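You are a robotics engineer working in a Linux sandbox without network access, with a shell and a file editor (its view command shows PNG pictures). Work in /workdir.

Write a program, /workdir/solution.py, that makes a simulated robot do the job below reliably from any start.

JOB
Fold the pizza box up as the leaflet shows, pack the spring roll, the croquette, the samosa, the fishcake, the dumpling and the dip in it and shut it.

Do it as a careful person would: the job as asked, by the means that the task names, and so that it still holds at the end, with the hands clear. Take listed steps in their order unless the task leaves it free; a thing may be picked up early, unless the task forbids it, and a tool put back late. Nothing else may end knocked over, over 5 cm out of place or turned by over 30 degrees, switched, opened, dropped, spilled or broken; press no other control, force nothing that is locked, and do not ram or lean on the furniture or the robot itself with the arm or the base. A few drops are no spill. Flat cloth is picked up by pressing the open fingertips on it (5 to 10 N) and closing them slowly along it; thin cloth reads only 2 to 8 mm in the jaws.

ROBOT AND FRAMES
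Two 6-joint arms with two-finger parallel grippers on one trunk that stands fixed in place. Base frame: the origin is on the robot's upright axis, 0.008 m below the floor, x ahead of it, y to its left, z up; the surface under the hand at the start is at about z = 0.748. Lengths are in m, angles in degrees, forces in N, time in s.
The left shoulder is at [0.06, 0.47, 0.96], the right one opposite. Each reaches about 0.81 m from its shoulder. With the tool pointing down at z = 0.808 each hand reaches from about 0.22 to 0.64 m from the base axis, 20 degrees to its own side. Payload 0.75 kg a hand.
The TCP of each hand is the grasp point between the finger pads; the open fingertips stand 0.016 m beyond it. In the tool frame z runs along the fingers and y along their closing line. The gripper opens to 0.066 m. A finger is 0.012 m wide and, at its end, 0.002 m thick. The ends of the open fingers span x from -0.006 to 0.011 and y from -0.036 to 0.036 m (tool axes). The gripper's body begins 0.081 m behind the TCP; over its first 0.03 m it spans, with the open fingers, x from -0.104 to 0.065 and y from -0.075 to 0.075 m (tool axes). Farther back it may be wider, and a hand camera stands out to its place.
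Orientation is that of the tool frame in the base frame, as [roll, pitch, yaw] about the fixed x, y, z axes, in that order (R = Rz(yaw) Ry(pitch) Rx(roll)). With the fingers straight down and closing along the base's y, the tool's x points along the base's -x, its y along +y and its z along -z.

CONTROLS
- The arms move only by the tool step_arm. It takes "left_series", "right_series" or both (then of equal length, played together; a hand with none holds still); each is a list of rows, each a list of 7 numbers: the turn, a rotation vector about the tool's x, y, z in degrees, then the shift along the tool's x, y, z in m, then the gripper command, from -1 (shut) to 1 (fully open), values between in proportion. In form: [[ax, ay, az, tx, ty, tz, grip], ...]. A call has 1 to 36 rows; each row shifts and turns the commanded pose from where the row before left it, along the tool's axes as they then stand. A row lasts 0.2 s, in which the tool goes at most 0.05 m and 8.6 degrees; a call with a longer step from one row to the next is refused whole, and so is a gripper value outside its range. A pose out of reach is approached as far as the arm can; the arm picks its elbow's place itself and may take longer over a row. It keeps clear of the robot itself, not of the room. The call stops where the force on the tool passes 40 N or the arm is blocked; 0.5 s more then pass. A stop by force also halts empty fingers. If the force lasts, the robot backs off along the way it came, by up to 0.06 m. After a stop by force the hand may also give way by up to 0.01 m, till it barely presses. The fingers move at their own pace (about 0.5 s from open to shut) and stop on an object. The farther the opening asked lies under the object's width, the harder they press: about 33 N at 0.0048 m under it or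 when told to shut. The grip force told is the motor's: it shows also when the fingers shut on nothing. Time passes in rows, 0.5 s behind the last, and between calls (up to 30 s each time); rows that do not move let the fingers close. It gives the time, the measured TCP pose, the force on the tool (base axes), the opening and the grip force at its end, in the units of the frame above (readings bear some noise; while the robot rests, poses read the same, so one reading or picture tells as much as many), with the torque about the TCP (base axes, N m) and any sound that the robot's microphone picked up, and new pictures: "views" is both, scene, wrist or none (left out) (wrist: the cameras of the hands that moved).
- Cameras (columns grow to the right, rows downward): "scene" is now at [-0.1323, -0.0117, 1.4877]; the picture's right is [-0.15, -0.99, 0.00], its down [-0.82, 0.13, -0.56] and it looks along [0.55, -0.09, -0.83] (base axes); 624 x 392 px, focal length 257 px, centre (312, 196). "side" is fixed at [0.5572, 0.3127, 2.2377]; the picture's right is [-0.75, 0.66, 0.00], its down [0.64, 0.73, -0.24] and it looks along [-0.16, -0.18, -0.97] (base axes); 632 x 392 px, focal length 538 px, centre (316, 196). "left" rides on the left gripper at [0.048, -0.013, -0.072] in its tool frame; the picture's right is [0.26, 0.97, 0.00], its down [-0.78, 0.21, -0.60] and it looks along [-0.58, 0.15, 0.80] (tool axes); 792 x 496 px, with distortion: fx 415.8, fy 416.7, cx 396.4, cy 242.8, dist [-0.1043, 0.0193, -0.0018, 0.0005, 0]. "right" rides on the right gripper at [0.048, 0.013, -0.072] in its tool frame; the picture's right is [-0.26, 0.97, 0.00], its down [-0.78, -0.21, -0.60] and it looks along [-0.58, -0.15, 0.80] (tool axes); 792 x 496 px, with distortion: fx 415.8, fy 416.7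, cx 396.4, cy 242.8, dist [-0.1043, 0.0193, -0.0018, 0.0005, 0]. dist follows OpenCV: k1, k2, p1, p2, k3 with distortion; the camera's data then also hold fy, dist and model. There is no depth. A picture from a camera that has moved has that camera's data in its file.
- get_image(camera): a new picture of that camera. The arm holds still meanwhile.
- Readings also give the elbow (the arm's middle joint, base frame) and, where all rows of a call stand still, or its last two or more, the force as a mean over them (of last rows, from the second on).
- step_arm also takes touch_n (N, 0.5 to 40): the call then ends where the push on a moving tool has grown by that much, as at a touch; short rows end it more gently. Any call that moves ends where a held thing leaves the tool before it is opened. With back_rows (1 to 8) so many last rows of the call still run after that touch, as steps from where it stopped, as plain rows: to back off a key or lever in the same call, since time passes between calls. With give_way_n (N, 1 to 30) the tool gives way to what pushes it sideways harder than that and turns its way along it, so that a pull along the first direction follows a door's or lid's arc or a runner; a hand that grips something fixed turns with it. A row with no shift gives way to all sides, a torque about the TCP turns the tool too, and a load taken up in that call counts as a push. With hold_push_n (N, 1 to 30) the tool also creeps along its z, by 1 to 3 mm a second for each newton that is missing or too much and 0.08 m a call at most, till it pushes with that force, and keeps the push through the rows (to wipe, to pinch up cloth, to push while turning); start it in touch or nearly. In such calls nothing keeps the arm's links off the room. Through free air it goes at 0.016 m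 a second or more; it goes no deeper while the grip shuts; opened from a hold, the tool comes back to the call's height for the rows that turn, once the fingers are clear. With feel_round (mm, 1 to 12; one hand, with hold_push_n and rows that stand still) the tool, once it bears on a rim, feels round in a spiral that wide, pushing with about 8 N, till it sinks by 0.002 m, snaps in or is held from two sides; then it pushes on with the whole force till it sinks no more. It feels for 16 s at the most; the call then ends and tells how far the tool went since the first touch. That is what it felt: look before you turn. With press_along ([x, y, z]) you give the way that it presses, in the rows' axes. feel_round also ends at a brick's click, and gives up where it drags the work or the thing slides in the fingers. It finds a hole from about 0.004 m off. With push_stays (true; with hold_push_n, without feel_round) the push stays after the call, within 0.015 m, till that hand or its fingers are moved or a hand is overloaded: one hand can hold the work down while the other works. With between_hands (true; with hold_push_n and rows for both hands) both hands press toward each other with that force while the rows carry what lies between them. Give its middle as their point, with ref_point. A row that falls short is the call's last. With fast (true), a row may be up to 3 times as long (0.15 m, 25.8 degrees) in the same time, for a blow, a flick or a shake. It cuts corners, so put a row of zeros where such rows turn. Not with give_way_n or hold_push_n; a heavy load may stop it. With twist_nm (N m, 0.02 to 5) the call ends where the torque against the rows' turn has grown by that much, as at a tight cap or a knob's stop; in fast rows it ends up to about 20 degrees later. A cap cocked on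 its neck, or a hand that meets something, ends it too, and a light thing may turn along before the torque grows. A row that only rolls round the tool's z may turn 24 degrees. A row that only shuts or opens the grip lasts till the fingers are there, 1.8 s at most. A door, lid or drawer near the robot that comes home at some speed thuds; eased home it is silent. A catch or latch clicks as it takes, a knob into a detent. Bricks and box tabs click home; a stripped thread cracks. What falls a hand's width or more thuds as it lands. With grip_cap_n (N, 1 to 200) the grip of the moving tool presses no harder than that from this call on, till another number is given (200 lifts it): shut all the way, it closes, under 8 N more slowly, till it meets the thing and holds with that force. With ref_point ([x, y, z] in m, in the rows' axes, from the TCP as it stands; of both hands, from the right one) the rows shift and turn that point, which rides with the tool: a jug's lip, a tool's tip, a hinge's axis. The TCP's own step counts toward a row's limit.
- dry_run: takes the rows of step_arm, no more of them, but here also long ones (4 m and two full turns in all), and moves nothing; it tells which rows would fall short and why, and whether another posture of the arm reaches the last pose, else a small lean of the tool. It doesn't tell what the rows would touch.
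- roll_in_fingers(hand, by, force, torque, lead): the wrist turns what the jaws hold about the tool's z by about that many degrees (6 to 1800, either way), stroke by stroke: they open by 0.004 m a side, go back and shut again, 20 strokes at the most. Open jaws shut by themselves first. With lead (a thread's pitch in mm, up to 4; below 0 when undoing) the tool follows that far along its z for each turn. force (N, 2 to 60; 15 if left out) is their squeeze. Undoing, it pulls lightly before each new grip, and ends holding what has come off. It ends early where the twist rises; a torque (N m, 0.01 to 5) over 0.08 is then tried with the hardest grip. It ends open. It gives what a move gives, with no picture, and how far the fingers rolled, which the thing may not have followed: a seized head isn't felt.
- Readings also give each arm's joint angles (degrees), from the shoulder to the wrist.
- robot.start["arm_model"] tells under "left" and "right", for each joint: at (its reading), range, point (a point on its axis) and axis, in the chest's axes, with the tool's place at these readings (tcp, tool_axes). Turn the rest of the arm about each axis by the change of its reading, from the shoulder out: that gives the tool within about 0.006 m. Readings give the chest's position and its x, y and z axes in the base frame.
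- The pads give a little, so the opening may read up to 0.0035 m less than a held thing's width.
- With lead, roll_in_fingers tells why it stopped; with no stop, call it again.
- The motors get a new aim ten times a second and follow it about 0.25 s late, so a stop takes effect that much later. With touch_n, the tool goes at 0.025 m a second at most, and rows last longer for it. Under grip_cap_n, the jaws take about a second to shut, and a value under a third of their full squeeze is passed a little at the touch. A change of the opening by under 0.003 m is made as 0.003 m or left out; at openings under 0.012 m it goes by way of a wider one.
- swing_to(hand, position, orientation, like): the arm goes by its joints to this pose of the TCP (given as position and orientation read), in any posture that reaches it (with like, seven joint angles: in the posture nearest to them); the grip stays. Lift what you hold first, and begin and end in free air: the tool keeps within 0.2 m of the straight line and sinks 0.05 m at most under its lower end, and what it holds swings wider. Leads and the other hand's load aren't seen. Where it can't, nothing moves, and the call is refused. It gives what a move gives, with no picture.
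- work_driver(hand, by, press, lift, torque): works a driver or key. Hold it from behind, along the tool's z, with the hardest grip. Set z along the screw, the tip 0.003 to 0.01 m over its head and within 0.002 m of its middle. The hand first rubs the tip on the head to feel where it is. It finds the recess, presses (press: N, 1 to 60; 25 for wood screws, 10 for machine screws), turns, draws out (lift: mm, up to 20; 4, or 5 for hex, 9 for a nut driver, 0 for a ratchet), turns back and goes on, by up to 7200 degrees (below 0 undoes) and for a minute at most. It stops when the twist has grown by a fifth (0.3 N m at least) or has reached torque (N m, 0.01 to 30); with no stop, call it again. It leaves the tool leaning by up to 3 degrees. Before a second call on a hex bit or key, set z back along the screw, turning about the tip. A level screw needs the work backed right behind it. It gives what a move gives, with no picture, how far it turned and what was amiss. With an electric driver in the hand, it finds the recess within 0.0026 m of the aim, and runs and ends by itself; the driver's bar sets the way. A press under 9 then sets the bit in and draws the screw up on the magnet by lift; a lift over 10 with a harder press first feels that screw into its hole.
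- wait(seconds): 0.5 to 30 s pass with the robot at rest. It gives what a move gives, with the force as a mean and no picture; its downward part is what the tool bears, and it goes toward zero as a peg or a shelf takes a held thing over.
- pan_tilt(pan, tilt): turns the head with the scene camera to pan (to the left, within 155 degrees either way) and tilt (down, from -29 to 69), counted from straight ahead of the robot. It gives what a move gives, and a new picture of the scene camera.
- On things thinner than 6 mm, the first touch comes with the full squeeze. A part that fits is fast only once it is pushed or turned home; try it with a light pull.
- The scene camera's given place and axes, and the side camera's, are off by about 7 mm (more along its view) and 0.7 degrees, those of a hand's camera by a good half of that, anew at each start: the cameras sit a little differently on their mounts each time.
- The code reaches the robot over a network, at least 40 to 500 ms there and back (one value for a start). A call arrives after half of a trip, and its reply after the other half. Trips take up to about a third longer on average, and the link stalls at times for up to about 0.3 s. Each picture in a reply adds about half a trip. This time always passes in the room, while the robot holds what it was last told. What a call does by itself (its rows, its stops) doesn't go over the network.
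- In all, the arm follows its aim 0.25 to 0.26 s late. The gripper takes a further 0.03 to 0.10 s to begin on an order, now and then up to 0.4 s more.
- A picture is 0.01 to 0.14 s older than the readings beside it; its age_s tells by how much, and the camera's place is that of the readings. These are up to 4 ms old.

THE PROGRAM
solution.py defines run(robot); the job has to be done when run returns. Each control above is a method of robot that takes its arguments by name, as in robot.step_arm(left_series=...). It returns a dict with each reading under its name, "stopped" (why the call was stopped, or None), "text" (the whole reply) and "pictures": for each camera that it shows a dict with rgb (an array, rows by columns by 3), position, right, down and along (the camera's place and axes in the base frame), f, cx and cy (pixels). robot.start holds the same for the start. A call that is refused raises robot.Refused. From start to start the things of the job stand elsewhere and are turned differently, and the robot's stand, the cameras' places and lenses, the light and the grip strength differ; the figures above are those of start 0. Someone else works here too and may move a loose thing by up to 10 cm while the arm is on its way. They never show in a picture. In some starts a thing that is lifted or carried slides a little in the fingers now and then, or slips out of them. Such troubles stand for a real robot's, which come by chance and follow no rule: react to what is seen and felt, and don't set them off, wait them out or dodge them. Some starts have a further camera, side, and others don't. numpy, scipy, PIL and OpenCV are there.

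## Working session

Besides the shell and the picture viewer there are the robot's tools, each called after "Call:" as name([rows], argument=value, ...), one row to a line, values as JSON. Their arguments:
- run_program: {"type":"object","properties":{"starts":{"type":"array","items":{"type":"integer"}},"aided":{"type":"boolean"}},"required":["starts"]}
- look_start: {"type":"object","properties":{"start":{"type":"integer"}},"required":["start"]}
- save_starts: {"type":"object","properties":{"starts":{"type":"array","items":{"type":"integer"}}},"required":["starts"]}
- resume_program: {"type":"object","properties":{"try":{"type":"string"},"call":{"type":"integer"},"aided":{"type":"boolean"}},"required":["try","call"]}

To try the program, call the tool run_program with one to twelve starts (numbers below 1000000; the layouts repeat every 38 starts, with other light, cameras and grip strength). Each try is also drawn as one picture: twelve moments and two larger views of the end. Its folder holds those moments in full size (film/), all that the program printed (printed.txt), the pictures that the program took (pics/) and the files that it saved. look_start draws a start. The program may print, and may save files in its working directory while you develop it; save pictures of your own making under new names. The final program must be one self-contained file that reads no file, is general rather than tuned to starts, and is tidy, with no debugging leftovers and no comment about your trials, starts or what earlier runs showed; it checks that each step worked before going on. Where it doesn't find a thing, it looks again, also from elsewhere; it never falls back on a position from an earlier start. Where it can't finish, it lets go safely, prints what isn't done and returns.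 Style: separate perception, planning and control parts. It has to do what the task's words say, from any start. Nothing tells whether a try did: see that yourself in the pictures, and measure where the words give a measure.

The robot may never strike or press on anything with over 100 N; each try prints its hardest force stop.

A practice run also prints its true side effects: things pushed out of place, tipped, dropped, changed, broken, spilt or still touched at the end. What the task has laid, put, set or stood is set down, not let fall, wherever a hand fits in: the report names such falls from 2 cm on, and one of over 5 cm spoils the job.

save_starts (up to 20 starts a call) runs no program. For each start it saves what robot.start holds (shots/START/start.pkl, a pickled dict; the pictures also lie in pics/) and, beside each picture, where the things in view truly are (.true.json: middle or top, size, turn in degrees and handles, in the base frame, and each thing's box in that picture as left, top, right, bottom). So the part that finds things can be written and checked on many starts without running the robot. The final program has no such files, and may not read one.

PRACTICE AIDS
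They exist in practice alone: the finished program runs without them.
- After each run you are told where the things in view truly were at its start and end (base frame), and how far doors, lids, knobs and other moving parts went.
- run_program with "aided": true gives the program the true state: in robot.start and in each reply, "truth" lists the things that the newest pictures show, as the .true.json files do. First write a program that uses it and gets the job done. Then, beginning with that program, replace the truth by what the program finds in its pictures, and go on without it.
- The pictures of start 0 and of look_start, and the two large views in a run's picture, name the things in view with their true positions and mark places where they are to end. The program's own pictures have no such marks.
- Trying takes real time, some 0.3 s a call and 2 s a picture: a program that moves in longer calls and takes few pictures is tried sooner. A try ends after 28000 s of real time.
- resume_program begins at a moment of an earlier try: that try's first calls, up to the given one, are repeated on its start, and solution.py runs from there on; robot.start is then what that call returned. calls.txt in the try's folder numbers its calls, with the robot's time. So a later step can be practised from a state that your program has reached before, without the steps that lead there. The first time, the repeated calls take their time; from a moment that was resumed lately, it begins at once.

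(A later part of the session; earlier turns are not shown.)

```bash
cd /workdir && ls && ls src dev runs | head -120 && wc -l src/* && cat mk.sh out.sh
```

```text
__pycache__
calls.py
dev
mk.sh
mont.py
out.sh
pics
runs
shots
solution.py
src
start0
summ.py
dev:
avg.png
base0.py
cal.pkl
camlib.py
e1.py
e10.py
e11.py
e12.py
e13.py
e14.py
e15.py
e16.py
e17.py
e18.py
e19.py
e2.py
e20.py
e21.py
e22.py
e23.py
e24.py
e25.py
e26.py
e3.py
e4.py
e5.py
e6.py
e7.py
e8.py
e9.py
fit0.py
fit1.py
fit2.py
fric.py
geo.py
ident.py
ident2.py
ident3.py
ident4.py
ident5.py
ident6.py
lay.py
orthos.py
tips.py
tips2.py

runs:
003_start0
004_start21
004_start3
004_start8
005_start8
006_start8
007_start8
008_start8
009_start8
010_start8
011_start8
012_start8
013_start8
014_start8
015_start3
015_start8
016_start8
017_start8
018_start8
019_start8
020_start8
021_start8
022_start8
023_start8
024_start8
025_start8
026_start8
027_start8
028_start8
029_start8
030_start8
031_start8
032_start8
033_start8
034_start8
035_start8
036_start8
037_start8

src:
a_geom.py
b_box.py
e_arm.py
x_quick.py
z_dev.py
  121 src/a_geom.py
   78 src/b_box.py
  125 src/e_arm.py
  198 src/x_quick.py
   45 src/z_dev.py
  567 total
#!/bin/bash
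# mk.sh experiment.py [checkpoint.pkl]
cd /workdir
(cat src/a_geom.py src/b_box.py src/e_arm.py src/x_quick.py src/z_dev.py $1; if [ -n "$2" ]; then echo "RESUME='/workdir/$2'"; else echo "RESUME=None"; fi) > solution.py
python3 -m py_compile solution.py
#!/bin/bash
cd /workdir; cat $(ls -d runs/* | tail -1)/out.txt | sed 's/  */ /g; s/\[ /[/g'
```

```bash
cd /workdir && cat src/a_geom.py src/b_box.py src/e_arm.py
```

```text
import re
from collections import namedtuple

import cv2
import numpy as np
from scipy.ndimage import map_coordinates
from scipy.optimize import least_squares
from scipy.spatial.transform import Rotation

# ---------------------------------------------------------------------------
# Geometry
# ---------------------------------------------------------------------------

X, Y, Z = np.eye(3)
HANDS = ("left", "right")


def unit(v):
    v = np.asarray(v, float)
    return v / np.maximum(np.linalg.norm(v, axis=-1, keepdims=True), 1e-12)


def turn(axis, degrees):
    """Rotation matrix about a unit axis."""
    return cv2.Rodrigues(np.radians(degrees) * np.asarray(axis, float))[0]


def turn_vector(rotation):
    """Rotation vector of a matrix, in degrees."""
    return Rotation.from_matrix(rotation).as_rotvec(degrees=True)


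def pose(position=(0, 0, 0), rotation=np.eye(3)):
    result = np.eye(4)
    result[:3, :3], result[:3, 3] = rotation, position
    return result


def inverse(frame):
    return pose(-frame[:3, :3].T @ frame[:3, 3], frame[:3, :3].T)


def apply(frame, points):
    return np.asarray(points, float) @ frame[:3, :3].T + frame[:3, 3]


def small_pose(v):
    """Pose from a rotation vector (radians) and a shift."""
    return pose(v[3:6], cv2.Rodrigues(np.array(v[:3], float))[0])


def flat_pose(x, y, z, yaw):
    return pose((x, y, z), turn(Z, yaw))


def yaw_of(frame):
    return np.degrees(np.arctan2(frame[1, 0], frame[0, 0]))


def axes(z, x):
    """Rotation with the given z axis whose x axis lies nearest to the given one."""
    z = unit(z)
    x = unit(x - z * np.dot(x, z))
    return np.column_stack([x, np.cross(z, x), z])


def blend(a, b, share):
    rotation = turn_vector(a[:3, :3].T @ b[:3, :3])
    return pose(a[:3, 3] + share * (b[:3, 3] - a[:3, 3]), a[:3, :3] @ turn(rotation, share))


def between(a, b, shift, degrees):
    """Poses after a up to b, no farther apart than the given shift and turn."""
    count = max(np.linalg.norm(b[:3, 3] - a[:3, 3]) / shift,
                np.linalg.norm(turn_vector(a[:3, :3].T @ b[:3, :3])) / degrees, 1)
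    count = int(np.ceil(count))
    return [blend(a, b, (i + 1) / count) for i in range(count)]


# ---------------------------------------------------------------------------
# Arm model
# ---------------------------------------------------------------------------

SHOULDER = {"left": np.array([0.06, 0.47, 0.96]), "right": np.array([0.06, -0.47, 0.96])}
JOINT_SIGN = {"left": np.array([-1, 1, 1, -1, 1, -1]), "right": np.ones(6)}
JOINT_RANGE = np.array([[-175, 175], [-104, 70], [2, 178], [-175, 175], [-105, 126], [-175, 175]])
UPPER_ARM, FOREARM, WRIST_TO_TCP = np.array([0.0595, 0, 0.3]), 0.3, 0.1997
FULL_GAP = 0.066
TIP = pose((0.0027, 0, 0.016))  # middle of the fingertips in the tool frame


def arm_chain(side, q):
    """Elbow, wrist and fingertip pose at joint angles q (degrees)."""
    waist = turn(Z, q[0])
    elbow = SHOULDER[side] + waist @ turn(Y, q[1]) @ UPPER_ARM
    forearm = waist @ turn(Y, q[1] + q[2])
    wrist = elbow + FOREARM * forearm[:, 2]
    tool = forearm @ turn(Z, q[3]) @ turn(Y, q[4]) @ turn(Z, q[5])
    return elbow, wrist, pose(wrist + WRIST_TO_TCP * tool[:, 2], tool) @ TIP


def forward(side, q):
    return arm_chain(side, q)[2]


def joints_for(side, tip):
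    """Elbow-up joint angles for a fingertip pose, or None if it is out of reach."""
    wrist = apply(tip, -TIP[:3, 3] - WRIST_TO_TCP * Z) - SHOULDER[side]
    upper, crook = np.linalg.norm(UPPER_ARM), np.arctan2(UPPER_ARM[0], UPPER_ARM[2])
    cosine = (wrist @ wrist - upper ** 2 - FOREARM ** 2) / (2 * upper * FOREARM)
    if abs(cosine) > 1:
        return None
    bend = np.arccos(cosine)
    lean = np.arctan2(np.hypot(*wrist[:2]), wrist[2])
    lean -= np.arctan2(FOREARM * np.sin(bend), upper + FOREARM * cosine)
    q = np.degrees([np.arctan2(wrist[1], wrist[0]), lean - crook, bend + crook])
    m = (turn(Z, q[0]) @ turn(Y, q[1] + q[2])).T @ tip[:3, :3]
    hand = [np.arctan2(m[1, 2], m[0, 2]), np.arccos(np.clip(m[2, 2], -1, 1)), np.arctan2(m[2, 1], -m[2, 0])]
    return np.r_[q, np.degrees(hand)]



# ---------------------------------------------------------------------------
# Box model
# ---------------------------------------------------------------------------
# The box frame lies in the middle of the floor panel, half way through the card,
# with y toward the lid. Outlines are given as on the flat blank.

CARD = 0.003
Panel = namedtuple("Panel", "parent crease outward width outline")


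def box_panels():
    def mirrored(half):
        return half + [(-x, y) for x, y in reversed(half)]

    def add(name, parent, crease, outward, outline):
        corners = np.array([(x, y, 0) for x, y in outline])
        if np.cross(corners, np.roll(corners, -1, 0))[:, 2].sum() < 0:
            corners = corners[::-1]
        crease = np.array([*crease, 0])
        panels[name] = Panel(parent, crease, outward, ((corners - crease) @ outward).max(), corners)

    panels = {}
    add("floor", None, (0, 0), X, mirrored([(0.1015, -0.1067), (0.1015, 0.1066)]))
    add("front wall", "floor", (0, -0.1067), -Y, mirrored([(0.103, -0.1067), (0.103, -0.1578)]))
    add("wall top", "front wall", (0, -0.1578), -Y, mirrored([(0.103, -0.1578), (0.0985, -0.1644)]))
    add("inner wall", "wall top", (0, -0.1644), -Y, mirrored([(0.0985, -0.1644), (0.0965, -0.2127)]))
    add("back wall", "floor", (0, 0.1066), Y, mirrored([(0.102, 0.1066), (0.102, 0.158)]))
    add("lid", "back wall", (0, 0.158), Y, mirrored([(0.0965, 0.158), (0.0965, 0.36)]))
    add("lid flap", "lid", (0, 0.36), Y, mirrored([(0.093, 0.36), (0.083, 0.403)]))
    for name, s in ("near", -1), ("far", 1):
        def sided(outline):
            return [(s * x, y) for x, y in outline]

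        add(f"{name} side", "floor", (s * 0.1015, 0), s * X,
            sided([(0.1015, -0.1032), (0.1529, -0.1032), (0.1529, 0.1032), (0.1015, 0.1032)]))
        for end, e, tip in ("front", -1, 0.162), ("back", 1, 0.1605):
            add(f"{name} {end} ear", f"{name} side", (s * 0.1285, e * 0.1032), e * Y,
                sided([(0.1055, e * 0.1032), (0.1515, e * 0.1032), (0.1515, e * (tip - 0.02)),
                       (0.142, e * tip), (0.1055, e * tip)]))
        add(f"{name} wing", "lid", (s * 0.0965, 0.273), s * X,
            sided([(0.0965, 0.163), (0.104, 0.1645), (0.113, 0.1695), (0.122, 0.178), (0.132, 0.193),
                   (0.141, 0.21), (0.141, 0.337), (0.0965, 0.3535)]))
    return panels


PANELS = box_panels()


def fold_axis(name):
    return np.cross(PANELS[name].outward, Z)


class Box:
    """Where the box is and how far each crease is folded (degrees)."""

    def __init__(self, frame, angles=None):
        self.frame = frame
        self.angles = {name: 0.0 for name in PANELS} | (angles or {})

    def folded(self, angles):
        return Box(self.frame, self.angles | angles)

    def placed(self, frame):
        return Box(frame, self.angles)

    def panel_frame(self, name):
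        """Takes a panel's points from the flat blank to the base frame."""
        panel = PANELS[name]
        if panel.parent is None:
            return self.frame
        fold = pose(panel.crease, turn(fold_axis(name), self.angles[name])) @ pose(-panel.crease)
        return self.panel_frame(panel.parent) @ fold

    def crease_frame(self, name, angle):
        """Frame in the middle of a crease: x runs out along the panel folded by the angle, z is its inner face."""
        panel = PANELS[name]
        return self.folded({name: angle}).panel_frame(name) @ pose(panel.crease, axes(Z, panel.outward))

# ---------------------------------------------------------------------------
# Control: one arm
# ---------------------------------------------------------------------------

JOINT_STIFFNESS = np.array([80, 220, 200, 80, 100, 20])  # N m a radian
MOST_ROWS = 36


class Setback(Exception):
    """A step could not be done."""


class Arm:
    """Moves the true fingertips of one soft arm, allowing for sag, friction and wanted forces."""

    def __init__(self, robot, side):
        self.robot, self.side, self.reply = robot, side, robot.start
        self.offsets = np.zeros(6)  # true joint angles less the read ones
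        self.trim = np.zeros(6)  # what is left of the following error, learnt on the way
        self.heading = np.zeros(6)  # the way each joint last turned, from -1 to 1
        self.force, self.force_point = np.zeros(3), np.zeros(3)
        self.gap = FULL_GAP
        self.goal = self.read_joints()
        lifted = forward(side, self.goal + self.give(self.goal)[0]) @ inverse(TIP)
        if np.linalg.norm(turn_vector(turn(Y, 180) @ lifted[:3, :3])) < 3:
            lifted[:3, :3] = turn(Y, 180)
        self.command = lifted

    def reading(self, name):
        return np.asarray(self.reply[f"{self.side}_{name}"], float)

    def read_joints(self):
        return np.delete(self.reading("joint angles"), 2) * JOINT_SIGN[self.side]

    @property
    def aim(self):
        return forward(self.side, self.goal + self.offsets)

    @property
    def tip(self):
        q = self.read_joints()
        tip = forward(self.side, q + self.offsets)
        tip[:3, 3] += self.reading("position") - (forward(self.side, q) @ inverse(TIP))[:3, 3]
        return tip

    def give(self, q):
        """Lead that each joint needs against the arm's weight and against its friction."""
        elbow, wrist, tip = arm_chain(self.side, q)
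        weight = 8.7 * elbow + 8.9 * wrist + 2.9 * tip[:3, 3] - 20.5 * SHOULDER[self.side]
        load = weight @ turn(Z, q[0])[:, 0]
        return np.array([0, 0.4 - 0.24 * load, -0.3, 0, 0, 0]), np.array([0.33, 0.11 * load, 0.42, 0.05, 0.07, 0.3])

    def rows_to(self, q, force, gap):
        """Rows that bring the read joint angles to q while the fingertips exert the force."""
        self.heading = np.clip(self.heading + (q - self.goal) / 0.25, -1, 1)
        self.goal = q
        sag, friction = self.give(q)
        lead = friction * self.heading
        if force.any():
            point = apply(forward(self.side, q), self.force_point)
            slopes = [apply(forward(self.side, q + step), self.force_point) - point for step in np.eye(6) / 100]
            push = np.degrees(np.array(slopes) @ force / np.radians(0.01) / JOINT_STIFFNESS)
            lead = push + np.where(lead * push < 0, lead * np.exp(-(push / friction) ** 2), lead)
        rows = []
        target = forward(self.side, q + sag + lead + self.trim) @ inverse(TIP)
        for step in between(self.command, target, 0.049, 8.5):
            change, self.command = inverse(self.command) @ step, step
            rows.append([*turn_vector(change[:3, :3]).tolist(), *change[:3, 3].tolist(), 2 * gap / FULL_GAP - 1])
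        return rows

    def follow(self, path, gap=None, push=None, at=None, loaded=False, **options):
        """Goes through true joint angles; the push (N, base axes) is built up on the way."""
        if gap is not None:
            self.gap = float(np.clip(gap, 0, FULL_GAP))
        if at is not None:
            self.force_point = np.asarray(at, float)
        forces = np.linspace(self.force, self.force if push is None else push * np.ones(3), len(path) + 1)[1:]
        steps = list(zip(path, forces))
        while steps:
            rows, sources = [], []
            for i, (q, self.force) in enumerate(steps):
                rows += self.rows_to(q - self.offsets, self.force, self.gap)
                sources += [i] * (len(rows) - len(sources))
                if len(rows) > MOST_ROWS - 4:
                    break
            self.reply = self.robot.step_arm(**{f"{self.side}_series": rows}, **options)
            trouble = [text for name, text in self.reply.items() if "out of reach" in name] or [self.reply["stopped"]]
            if not trouble[0]:
                steps = steps[sources[-1] + 1:]
                continue
            self.take_stock()
            if "left the tool" not in trouble[0] or loaded:
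                self.force = np.zeros(3)
                raise Setback(f"the {self.side} arm was held up: {trouble[0]}")
            steps = steps[sources[min(int(re.search(r"row (\d+)", trouble[0])[1]), len(rows)) - 1]:]

    def take_stock(self):
        """After a stop the robot commands the pose that it measures."""
        self.goal = self.read_joints()
        self.command = forward(self.side, self.goal) @ inverse(TIP)
        self.trim = np.zeros(6)

    def move(self, *poses, shift=0.02, degrees=5, **options):
        """Goes straight from pose to pose."""
        path, last = [], self.aim
        for target in poses:
            path += [joints_for(self.side, step) for step in between(last, target, shift, degrees)]
            last = target
        if any(q is None for q in path):
            raise Setback(f"a pose is out of the {self.side} arm's reach")
        self.follow(path, **options)

    def stay(self, rows=2, **options):
        self.follow([self.goal + self.offsets] * rows, **options)

    def settle(self, within=0.001):
        """Takes up the following error in free air."""
        for _ in range(4):
            if np.linalg.norm(self.tip[:3, 3] - self.aim[:3, 3]) < within:
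                return
            lag = self.goal - self.read_joints()
            self.trim += lag * [0.8, 0.8, 0.8, 0.5, 0.5, 0.5]
            self.heading = np.clip(self.heading + lag / 0.15, -1, 1)
            self.stay(1)
```

```bash
cd /workdir && cat src/x_quick.py
```

```text
HALF=[(0,-0.2127),(0.038,-0.2127),(0.041,-0.2155),(0.072,-0.2155),(0.075,-0.2127),(0.0965,-0.2127),(0.0985,-0.165),(0.1055,-0.162),(0.142,-0.162),(0.1515,-0.142),(0.1515,-0.1032),(0.1529,-0.1032),(0.1529,0.1032),(0.1515,0.1032),(0.1515,0.141),(0.142,0.1605),(0.1055,0.1605),(0.104,0.1645),(0.113,0.1695),(0.122,0.178),(0.132,0.193),(0.141,0.21),(0.141,0.337),(0.098,0.353),(0.098,0.36),(0.093,0.36),(0.083,0.403),(0,0.403)]
MOUNT={s:inverse(TIP)@pose((0.0484,-0.0127*k,-0.0725),axes((-0.5767,0.1527*k,0.8026),np.array((0.2559*k,0.9667,0)))) for s,k in zip(HANDS,(1,-1))}
def proj(c,cam,P):
    Q=(P-cam[:3,3])@cam[:3,:3]; z=np.maximum(Q[...,2],1e-4); x=Q[...,0]/z;y=Q[...,1]/z
    if 'dist' in c:
        k1,k2,p1,p2,k3=c['dist']; r2=np.minimum(x*x+y*y,9); g=1+k1*r2+k2*r2*r2
        x,y=x*g+2*p1*x*y+p2*(r2+2*x*x),y*g+p1*(r2+2*y*y)+2*p2*x*y
    return np.stack([c['f']*x+c['cx'],c.get('fy',c['f'])*y+c['cy']],-1)
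def samples():
    H=np.array(HALF); poly=np.vstack([H,H[-2:0:-1]*[-1,1]]);P=[];N=[]
    for a,b in zip(poly,np.roll(poly,-1,0)):
        L=np.linalg.norm(b-a); d=(b-a)/L
        if L>0.012:
            for s in np.arange(0.004,L-0.003,0.005): P.append([*(a+d*s),0.003]); N.append([d[1],-d[0],0])
    return np.array(P),np.array(N)
def normals(c,cam,P,T,N):
    uv=proj(c,cam,P); n=unit((proj(c,cam,P+1e-4*T)-uv)[:,::-1]*[1,-1]); return uv,n*np.sign(np.sum(n*(proj(c,cam,P+1e-3*N)-uv),1))[:,None]
def fitview(c,cam):
    P,N=samples(); f=cv2.GaussianBlur(c['rgb'].astype(np.float32),(0,0),1.0)+4; ch,lum=np.log(f[...,0]/f[...,2]),f.mean(2)
    dark=cv2.dilate((lum<0.45*np.percentile(lum,70)).astype(np.uint8),np.ones((3,3))); dark=cv2.dilate(cv2.morphologyEx(dark,cv2.MORPH_OPEN,np.ones((11,11))),np.ones((7,7)))
    for rg in (50,40,25,12,6,4):
        uv,n=normals(c,cam,P,np.cross(Z,N),N); s=np.arange(-rg-2,rg+2.1,0.5); G=uv[:,None]+n[:,None]*s[None,:,None]
        v=map_coordinates(ch,[G[...,1],G[...,0]],order=1); bad=map_coordinates(dark,[G[...,1],G[...,0]],order=0,cval=1)>0
        g=v[:,:-8]-v[:,8:]; g[bad[:,:-8]|bad[:,8:]]=0; k=g.argmax(1); ok=(g.max(1)>0.12)&(k>0)&(k<g.shape[1]-1)&(apply(inverse(cam),P)[:,2]>0.03)
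        w=np.maximum(g-0.7*g.max(1)[:,None],0)*(abs(np.arange(g.shape[1])-k[:,None])<7); tgt=uv+n*((w*s[4:-4]).sum(1)/(w.sum(1)+1e-9))[:,None]
        def res(x): return np.r_[np.sum((proj(c,cam@small_pose(x),P[ok])-tgt[ok])*n[ok],1),x[:3]/0.06*rg/8,x[3:]/0.01*rg/8]
        x=least_squares(res,np.zeros(6),loss='cauchy',f_scale=rg/5,x_scale=0.01).x; k=np.where(ok)[0][abs(res(x)[:-6])<2]; cam=cam@small_pose(x)
    return cam,P[k],tgt[k],n[k]
def fitfingers(c,h,gap):
    x0,x1,t,a,b,cc,d=-0.0022,0.0075,0.0024,0.275,0.06,0.294,0.166; E=[]
    for s in(1,-1):
        S=np.array([1,s,1]); o=np.array([-0.0027,gap/2,0])
        for p,q,n in(([x0+.001,0,0],[x1-.001,0,0],6),([x0-a*.002,b*.002,-.002],[x0-a*.03,b*.03,-.03],8),([x1+cc*.002,t+d*.002,-.002],[x1+cc*.025,t+d*.025,-.025],8)):
            P=np.linspace((o+p)*S,(o+q)*S,n); E.append(np.c_[P,np.tile(unit(P[-1]-P[0]),(n,1)),unit(P-(o+[0.002,0.002,-0.015])*S)])
    E=np.vstack(E); lum=cv2.GaussianBlur(c['rgb'].astype(np.float32).mean(2),(0,0),0.8); x=np.zeros(6)
    for rg in(35,20,8,4,3):
        uv,n=normals(c,MOUNT[h]@small_pose(x),E[:,:3],E[:,3:6],E[:,6:]); s=np.arange(-rg-2,rg+2.1,0.5); G=uv[:,None]+n[:,None]*s[None,:,None]; v=map_coordinates(lum,[G[...,1],G[...,0]],order=1)
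        g=v[:,8:]-v[:,:-8]; k=(g/(v[:,:-8]+10)).argmax(1); g=g*(abs(np.arange(g.shape[1])-k[:,None])<7); w=np.maximum(g-0.7*g.max(1)[:,None],0); tgt=uv+n*((w*s[4:-4]).sum(1)/(w.sum(1)+1e-9))[:,None]
        x=least_squares(lambda x:np.r_[np.sum((proj(c,MOUNT[h]@small_pose(x),E[:,:3])-tgt)*n,1),x[:3]/.003,x[3:]/.004],x,loss='soft_l1',f_scale=rg/6,x_scale=0.01).x
    return x,E[:,:3],tgt,n
def calibrate(arms,box,views):
    def B(x): return box@flat_pose(*x[:3],x[3])
    def res(x):
        out=[]
        for h,q,c,P,tgt,n in views:
            y=x[4+12*HANDS.index(h):][:12]; out.append(np.sum((proj(c,inverse(B(x))@forward(h,q+y[:6])@MOUNT[h]@small_pose(y[6:]),P)-tgt)*n,1)/6)
        for h in HANDS:
            y=x[4+12*HANDS.index(h):][:12]; _,P,tgt,n=arms[h].fing
            out+=[np.sum((proj(LOG.start['pictures'][h],MOUNT[h]@small_pose(y[6:]),P)-tgt)*n,1)/3,y/[.8,.6,.8,2.5,2.5,2.5,.005,.005,.005,.004,.004,.004]]
        return np.concatenate(out+[x[:4]/[.001,.001,.001,.3]])
    x=least_squares(res,np.zeros(28),x_scale='jac').x; dbg('cal',x[:4],x[4:16],x[16:],res(x).std()*6)
    for h in HANDS: y=x[4+12*HANDS.index(h):][:12]; a=arms[h]; a.offsets=y[:6]; a.mount=y[6:]
    return B(x)
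def tool(p,z,yaw): return pose(p,axes(z,turn(Z,yaw)@-X))
def setup(robot):
    arms={h:Arm(robot,h) for h in HANDS}; b=robot.truth()['pizza box']; box=pose(Z*b['foot_top_z'][0])@truebox(); views=[]
    for h,a in arms.items(): a.fing=fitfingers(robot.start['pictures'][h],h,0.066); a.mount=a.fing[0]
    arms['right'].move(tool((0.3,-0.35,1.0),-Z,0))
    for h,L in(('left',[((-0.08,0,0.22),(-.3,0,-1),0),((-0.06,0.12,0.12),(-.3,0,-1),0),((-0.02,0.0,0.12),-Z,-90),((0.0,0.05,0.1),-Z,-160),((-0.04,-0.05,0.1),(.5,0,-1),0),((-0.08,0.25,0.25),-Z,0)]),
               ('right',[((-0.06,-0.14,0.22),(-.2,.3,-1),0),((-0.03,-0.12,0.12),(0,.3,-1),50),((0,-0.07,0.09),(0,.8,-1),90),((0.0,-0.09,0.1),(.2,.5,-1),150),((-0.08,-0.25,0.2),-Z,70)])):
        for p,z,yaw in L:
            a=arms[h]; a.move(*[box@tool(p,z,yaw)]*2,shift=0.04,degrees=8); c=robot.get_image(camera=h)['pictures'][h]; cam,*o=fitview(c,inverse(box)@a.tip@MOUNT[h]@small_pose(a.mount)); views.append((h,a.read_joints(),c,*o))
    return arms,calibrate(arms,box,views)
def truebox():
    th=LOG.truth(); M={'front wall':(0,-.1067),'left side':(-.1015,0),'right side':(.1015,0),'back wall':(0,.1066),'wall top':(0,-.1578),'inner wall':(0,-.1644),'lid':(0,.158),'lid flap':(0,.36)}
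    M={k:v for k,v in M.items() if k in th and abs(th[k]['pivot'][2]-th['pizza box']['centre'][2])<0.004}
    A=[0j]+[complex(*M[k]) for k in M if k in th];B=[complex(*th['pizza box']['centre'][:2])]+[complex(*th[k]['pivot'][:2]) for k in M if k in th];A=np.array(A);B=np.array(B)
    a=np.angle(np.sum((B-B.mean())*np.conj(A-A.mean()))+0.004*np.exp(1j*np.radians(th['pizza box']['yaw']))); o=B.mean()-A.mean()*np.exp(1j*a)
    return flat_pose(o.real,o.imag,0,np.degrees(a))
def brief(a,box,*x):
    dbg(a.side[0],*x,(apply(inverse(box),a.aim[:3,3])*1e3).round().astype(int),((a.tip[:3,3]-a.aim[:3,3])@box[:3,:3]*1e3).round().astype(int),'F',np.round(a.reading('wrist_force')).astype(int),'gap %.1f f %.1f'%(a.reading('finger_gap')*1e3,a.reading('finger_force')),tr().split(' t',1)[-1])
def tname(n): return n.replace('near','left').replace('far','right').replace('wing','lid wing')
class W:
    def __init__(s,arms,box): s.arms=arms; s.off=box@inverse(truebox()); s.box=Box(box)
    def look(s,cam='scene'):
        for c in ('scene',cam):
            LOG.get_image(camera=c); t=LOG.truth()
            if c=='scene': s.box.frame=s.off@truebox()@pose(Z*CARD/2)
            for n in PANELS:
                if tname(n) in t: s.box.angles[n]=t[tname(n)]['now']
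            if cam=='scene': break
        return s.box
def spin(a,T):
    c=[T,T@pose(rotation=turn(Z,180))]; q=[joints_for(a.side,t) for t in c]
    return 0 if abs(q[0][5])<=abs(q[1][5]) else 180
def goto(a,T,h=0.12,**k):
    z=max(T[2,3],0.745+h); up=a.aim.copy(); up[2,3]=max(z,up[2,3]); a.move(up,**k); U=T.copy(); U[2,3]=z
    q0,q1=a.goal+a.offsets,joints_for(a.side,U); a.follow(np.linspace(q0,q1,int(abs(q1-q0).max()/6)+2)[1:]); a.move(T)
def margin(a,poses):
    m=99
    for T in poses:
        q=joints_for(a.side,T)
        if q is None: return -99
        m=min(m,(q-JOINT_RANGE[:,0]).min(),(JOINT_RANGE[:,1]-q).min(),q[4]-10,q[2]-15)
    return m
def ratchet(w,a,name,along,bm,stop=99):
    wd=PANELS[name].width; gap=lambda:float(a.reading('finger_gap'))
    for cycle in range(7):
        box=w.look(a.side); th=box.angles[name]
        if name=='inner wall': th+=box.angles['wall top']; box=box.folded({'wall top':0,'front wall':0})
        C=box.crease_frame(name,0)@pose(Y*along); reach=wd*np.cos(np.radians(th))+0.0015*np.sin(np.radians(th)); d=0.062-reach
        if th<20: d=min(d,0.015)
        if th>stop: return
        R0=axes(-Z,Y); R0=R0@turn(Z,spin(a,C@pose(rotation=R0))); e=-X@R0; z0=CARD/2; g0=min(0.066,d+reach+0.005)
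        def P(z,b,g): return C@pose((-d,0,z+z0),turn(-Y,b))@pose(X*g/2,R0)
        tips=lambda:apply(inverse(C)@a.tip,[e*gap()/2,-e*gap()/2])[:,2]
        (goto if cycle==0 else Arm.move)(a,P(0.05,-2.5,g0),gap=g0); b0=-6.5 if th<5 else -1; a.move(P(0.012,b0,g0)); a.settle(0.0015)
        if th<5:
            a.move(P(0.004,b0,g0),shift=0.005); a.stay(3,push=-10*Z,at=-e*g0/2); zt=tips()[1]
            a.move(*[P(0,0,g0)]*3,degrees=3,push=-20*Z-5*C[:3,0],at=e*g0/2); z0=tips()[0]; b0=0
            for i in range(4):
                h=tips()[1]-zt
                if 0.0002<h<0.0008: break
                b0-=np.degrees((h-0.0005)/g0); a.move(*[P(0,b0,g0)]*3)
            dbg('level',i,round(b0,1),(np.array([zt,z0,*tips()])*1e3).round(1))
        else: a.move(P(0,b0,g0),shift=0.005); a.stay(3,push=-17*Z,at=e*g0/2)
        a.move(*[P(0,b0,g0-0.005)]*3,gap=g0-0.013,grip_cap_n=18 if th<10 else 10); g1=gap()
        for b in np.linspace(b0,bm,5)[1:]:
            g=gap(); a.move(P(0,b,g-0.001),degrees=3,at=e*g/2,gap=g-0.007,push=-np.interp(b,[15,30],[20 if th<10 else 17,14])*Z-5*C[:3,0]*(th<10),grip_cap_n=float(np.interp(b,[17,30],[18,14])) if th<10 else 9)
            if gap()<g-0.005: break
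        brief(a,C,round(b),round((g0-g1)*1e3,1))
        if gap()<g-0.005 and th>15:
            for i in range(8):
                g=gap(); a.move(P(0,b,max(g-0.01,0)),gap=g-0.012,at=e*g/2,push=-15*Z)
                if gap()>g-0.003 or gap()<0.025: break
            if gap()<0.025:
                a.move(P(0.004,b,gap()),push=0); a.stay(3,gap=0,grip_cap_n=15); brief(a,C,'grip'); a.move(P(0.004,0,0.025)); a.stay(2,gap=0.066); a.move(P(0.07,0,0.066)); return
        a.move(P(0.003,b,gap()+0.002),gap=gap()+0.002,push=0); a.move(P(0.003,b,0.066),gap=0.066)
        a.move(P(0.05,0,0.066))
def overfold(w,a,name,along,top,hold):
    box=w.look(a.side); wd=PANELS[name].width
    G=lambda th,r,R=None:box.crease_frame(name,th)@pose((r,along,0),R0 if R is None else R)
    R0=max(((min(margin(a,[G(t,0.02,R) for t in range(75,top+1,5)]),12)-abs(p)/20,R) for p in(0,20,-20) for R in[turn(Z,p)@axes(-X,Y),turn(Z,p)@axes(-X,-Y)]),key=lambda v:v[0])[1]
    th=box.angles[name]; C=box.crease_frame(name,90); out=wd*np.cos(np.radians(th))/2; S=lambda r:C@pose((r,along,-out),R0)
    goto(a,S(0.07),gap=0.066); a.move(S(0.008)); a.move(G(90,0.008),gap=0,grip_cap_n=15,shift=0.004); a.stay(5); brief(a,C,'grip')
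    a.move(G(125,0.008),degrees=4); a.move(G(80,0.008)); a.stay(2,gap=0.02); r=wd-0.02
    a.move(G(75,r),shift=0.006); a.stay(3,gap=0,grip_cap_n=25); brief(a,C,'regrip')
    a.move(*[G(t,r) for t in np.linspace(75,top,14)]); brief(a,C,'top'); LOG.wait(seconds=hold)
    a.move(*[G(t,r) for t in np.linspace(top,82,10)]); a.stay(2,gap=0.03); a.move(G(90,0.07)); brief(a,C,'done',tr()[:34])
def ear(w,a,name,top,hold):
    box=w.look(a.side); up=np.sign(box.crease_frame(name,0)[2,1]); R0=axes(-up*Y,X); R0=R0@turn(Z,spin(a,box.crease_frame(name,75)@pose(rotation=R0))); par=PANELS[name].parent
    G=lambda th,h,b=box:b.crease_frame(name,th)@pose((0.04,up*h,0),R0)
    goto(a,G(0,0.045),gap=0.03); a.move(G(0,0.005)); a.settle(); a.stay(3,gap=0,grip_cap_n=20); LOG.get_image(camera=a.side); brief(a,box.frame,'grip')
    b=box.folded({par:88}); a.move(*[G(t,0.005,b) for t in np.linspace(0,top,28)],degrees=8); brief(a,box.frame,'top',tr()); LOG.wait(seconds=hold)
    a.move(*[G(t,0.005,b) for t in np.linspace(top,82,10)],degrees=8); a.stay(2,gap=0.03); a.move(G(82,0.045)); brief(a,box.frame,'done',tr())
def carry(w,a,name,along,x,y,yaw):
    box=w.look(a.side); R0=axes(-X,Y); R0=R0@turn(Z,spin(a,box.crease_frame(name,90)@pose(Y*along,R0)))
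    G=lambda b,r:b.crease_frame(name,87)@pose((r,along,0),R0)
    goto(a,G(box,0.07),gap=0.04); a.move(G(box,0.015)); a.settle(); a.stay(4,gap=0,grip_cap_n=20); new=box.placed(flat_pose(x,y,box.frame[2,3],yaw))
    a.move(*[G(box.placed(f),0.015) for f in between(box.frame,new.frame,0.01,2)]); a.stay(2,gap=0.04); a.move(G(new,0.07)); dbg(tr())

def front(w,t=40,xr=-0.065,xl=0.07):
    L,R=w.arms['left'],w.arms['right']; box=w.look('left'); B=box.frame
    goto(L,B@tool((0,0.04,0.012),-Z,90),gap=0.066); L.move(B@tool((0,0.04,0.001),-Z,90),shift=0.004); L.stay(3,push=-10*Z,at=(0,0,0)); box=w.look('left'); B=box.frame
    Rt=turn(X,t)@axes(-Z,-X); up=turn(X,t)@Y
    def U(p,g=0): return B@pose(np.array(p)-up*g/2,Rt)
    def on(f,a,b,s,o=0.002): p=apply(inverse(B)@box.folded({'front wall':f,'wall top':a}).crease_frame('inner wall',b),(s,0,-o)); p[0]=xr; return p
    a0=np.array([box.angles[k] for k in('front wall','wall top','inner wall')]); e=on(*a0,0.05); dbg('edge',e,joints_for('right',U(e)),joints_for('right',U(on(90,70,65,0.022),0.04)))
    goto(R,U((xr,e[1]-0.012,0.03)),gap=0,grip_cap_n=10); R.move(U((xr,e[1]-0.012,0.003))); R.settle(); R.move(U((xr,e[1]+0.006,0.003)),shift=0.004); brief(R,B,'under',tr())
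    P=lambda u,h,g:U((xr,-0.1067+u/1e3,h/1e3),g/1e3)
    R.move(P(-85,22,0),P(-68,43,0),P(-43,63,0),shift=0.008); R.move(P(-43,63,50),gap=0.05,shift=0.012)
    for u,h in((-12,72),(15,68),(35,63),(36,53)):
        R.move(P(u,h,50),shift=0.006); w.look('right'); brief(R,B,u,h)
    R.settle(0.003); w.look('right'); brief(R,B,u,h)
    checkpoint('over',w)
def home(w,xl=0.07):
    L,R=w.arms['left'],w.arms['right']; B=w.box.frame
    P=lambda g,h:B@tool((xl,-0.1067-0.002+g/2e3,h/1e3),-Z,0)
    L.stay(2,push=0); goto(L,P(43,85),gap=0.055); w.look('left'); L.move(P(43,52),shift=0.008)
    for g,h in ((43,50),(40,36),(35,25),(31,14),(29,7),(22,7),(12,7),(12,7)):
        L.move(*[P(g,h)]*3,gap=(g if g>12 else 0)/1e3,grip_cap_n=200 if h<10 else 15,push=-5*Z*(h>20)); w.look('left'); brief(L,B,g,h,tr()[:30])
    R.move(R.aim@pose(-Z*0.06),gap=0.05); L.stay(2,gap=0.04,push=0); L.move(L.aim@pose(-Z*0.08)); w.look('left'); dbg(tr())
def seat(w):
    L=w.arms['left']; B=w.look('left').frame; P=lambda h:B@tool((0,-0.1067+0.004,h),-Z,90)
    goto(L,P(0.065),gap=0.04); L.settle(); L.move(P(0.054))
    for f in (4,8,14,20): L.stay(3,push=-f*Z,at=(0,0,0)); w.look('left'); brief(L,B,f)
    L.stay(2,push=0); L.move(P(0.12)); w.look('left'); dbg(tr())

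def hold_tray(w,f=15):
    R=w.arms['right']; B=w.look('left').frame; Q=lambda h:B@pose((0,-0.1067+0.004,h),turn(X,45)@axes(-Z,-X)); goto(R,Q(0.065),gap=0); R.settle(); R.move(Q(0.054)); R.stay(3,push=-f*Z,at=(0,0,0))
def raise_lid(w,top):
    L=w.arms['left']; box=w.look('left'); B=box.frame; Rt=turn(X,-40)@axes(-Z,-X); Rt=Rt@turn(Z,spin(L,B@pose((0,0.4,0.02),Rt))); U=lambda y,z:B@pose((0,y,z),Rt)
    goto(L,U(0.415,0.03),gap=0,grip_cap_n=10); L.move(U(0.415,0.004)); L.settle(); L.move(U(0.39,0.004),shift=0.004)
    def on(t,s): return B@pose(apply(inverse(B)@box.folded({'back wall':min(t,90)}).crease_frame('lid',max(t-90,0)),(s,0,-0.002)),Rt)
    for t0,t1 in((2,30),(30,90),(90,top)):
        L.move(*[on(t,np.interp(t,[2,20,60],[0.23,0.19,0.15])) for t in np.linspace(t0,t1,10)]); w.look('left'); brief(L,B,t1)
    L.move(*[on(t,0.15) for t in np.linspace(top,25,14)]); L.move(on(25,0.3)); w.look('left'); brief(L,B)
def wing(w,name,top,holds):
    a=w.arms['left']; box=w.look(a.side); up=np.sign(box.crease_frame(name,0)[2,1]); z=-up*Y*np.cos(.35)-X*np.sin(.35)
    G=lambda th,h,R=None:box.crease_frame(name,th)@pose((0.031,up*0.053,0),R0 if R is None else R)@pose(-Z*h)
    c=[(margin(a,[G(t,0,R) for t in range(0,top+1,10)]),R) for R in(axes(z,X),axes(z,-X))]; dbg([m for m,_ in c]); R0=max(c,key=lambda v:v[0])[1]
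    goto(a,G(0,0.05),h=0.36,gap=0.04); a.move(G(0,0)); a.settle(); a.stay(4,gap=0,grip_cap_n=25); LOG.get_image(camera=a.side); brief(a,box.frame,'grip')
    for hold in holds:
        a.move(*[G(t,0) for t in np.linspace(box.angles[name],top,24)],degrees=8); LOG.get_image(camera=a.side); brief(a,box.frame,'top',tr()[:34])
        for i in range(0,hold,30): LOG.wait(seconds=min(30,hold-i))
        a.move(*[G(t,0) for t in np.linspace(top,85,10)],degrees=8); a.stay(3,gap=0.035); box=w.look('left'); brief(a,box.frame,'rest',hold)
        if hold!=holds[-1]: a.stay(4,gap=0)
    a.move(G(85,0.06))
```

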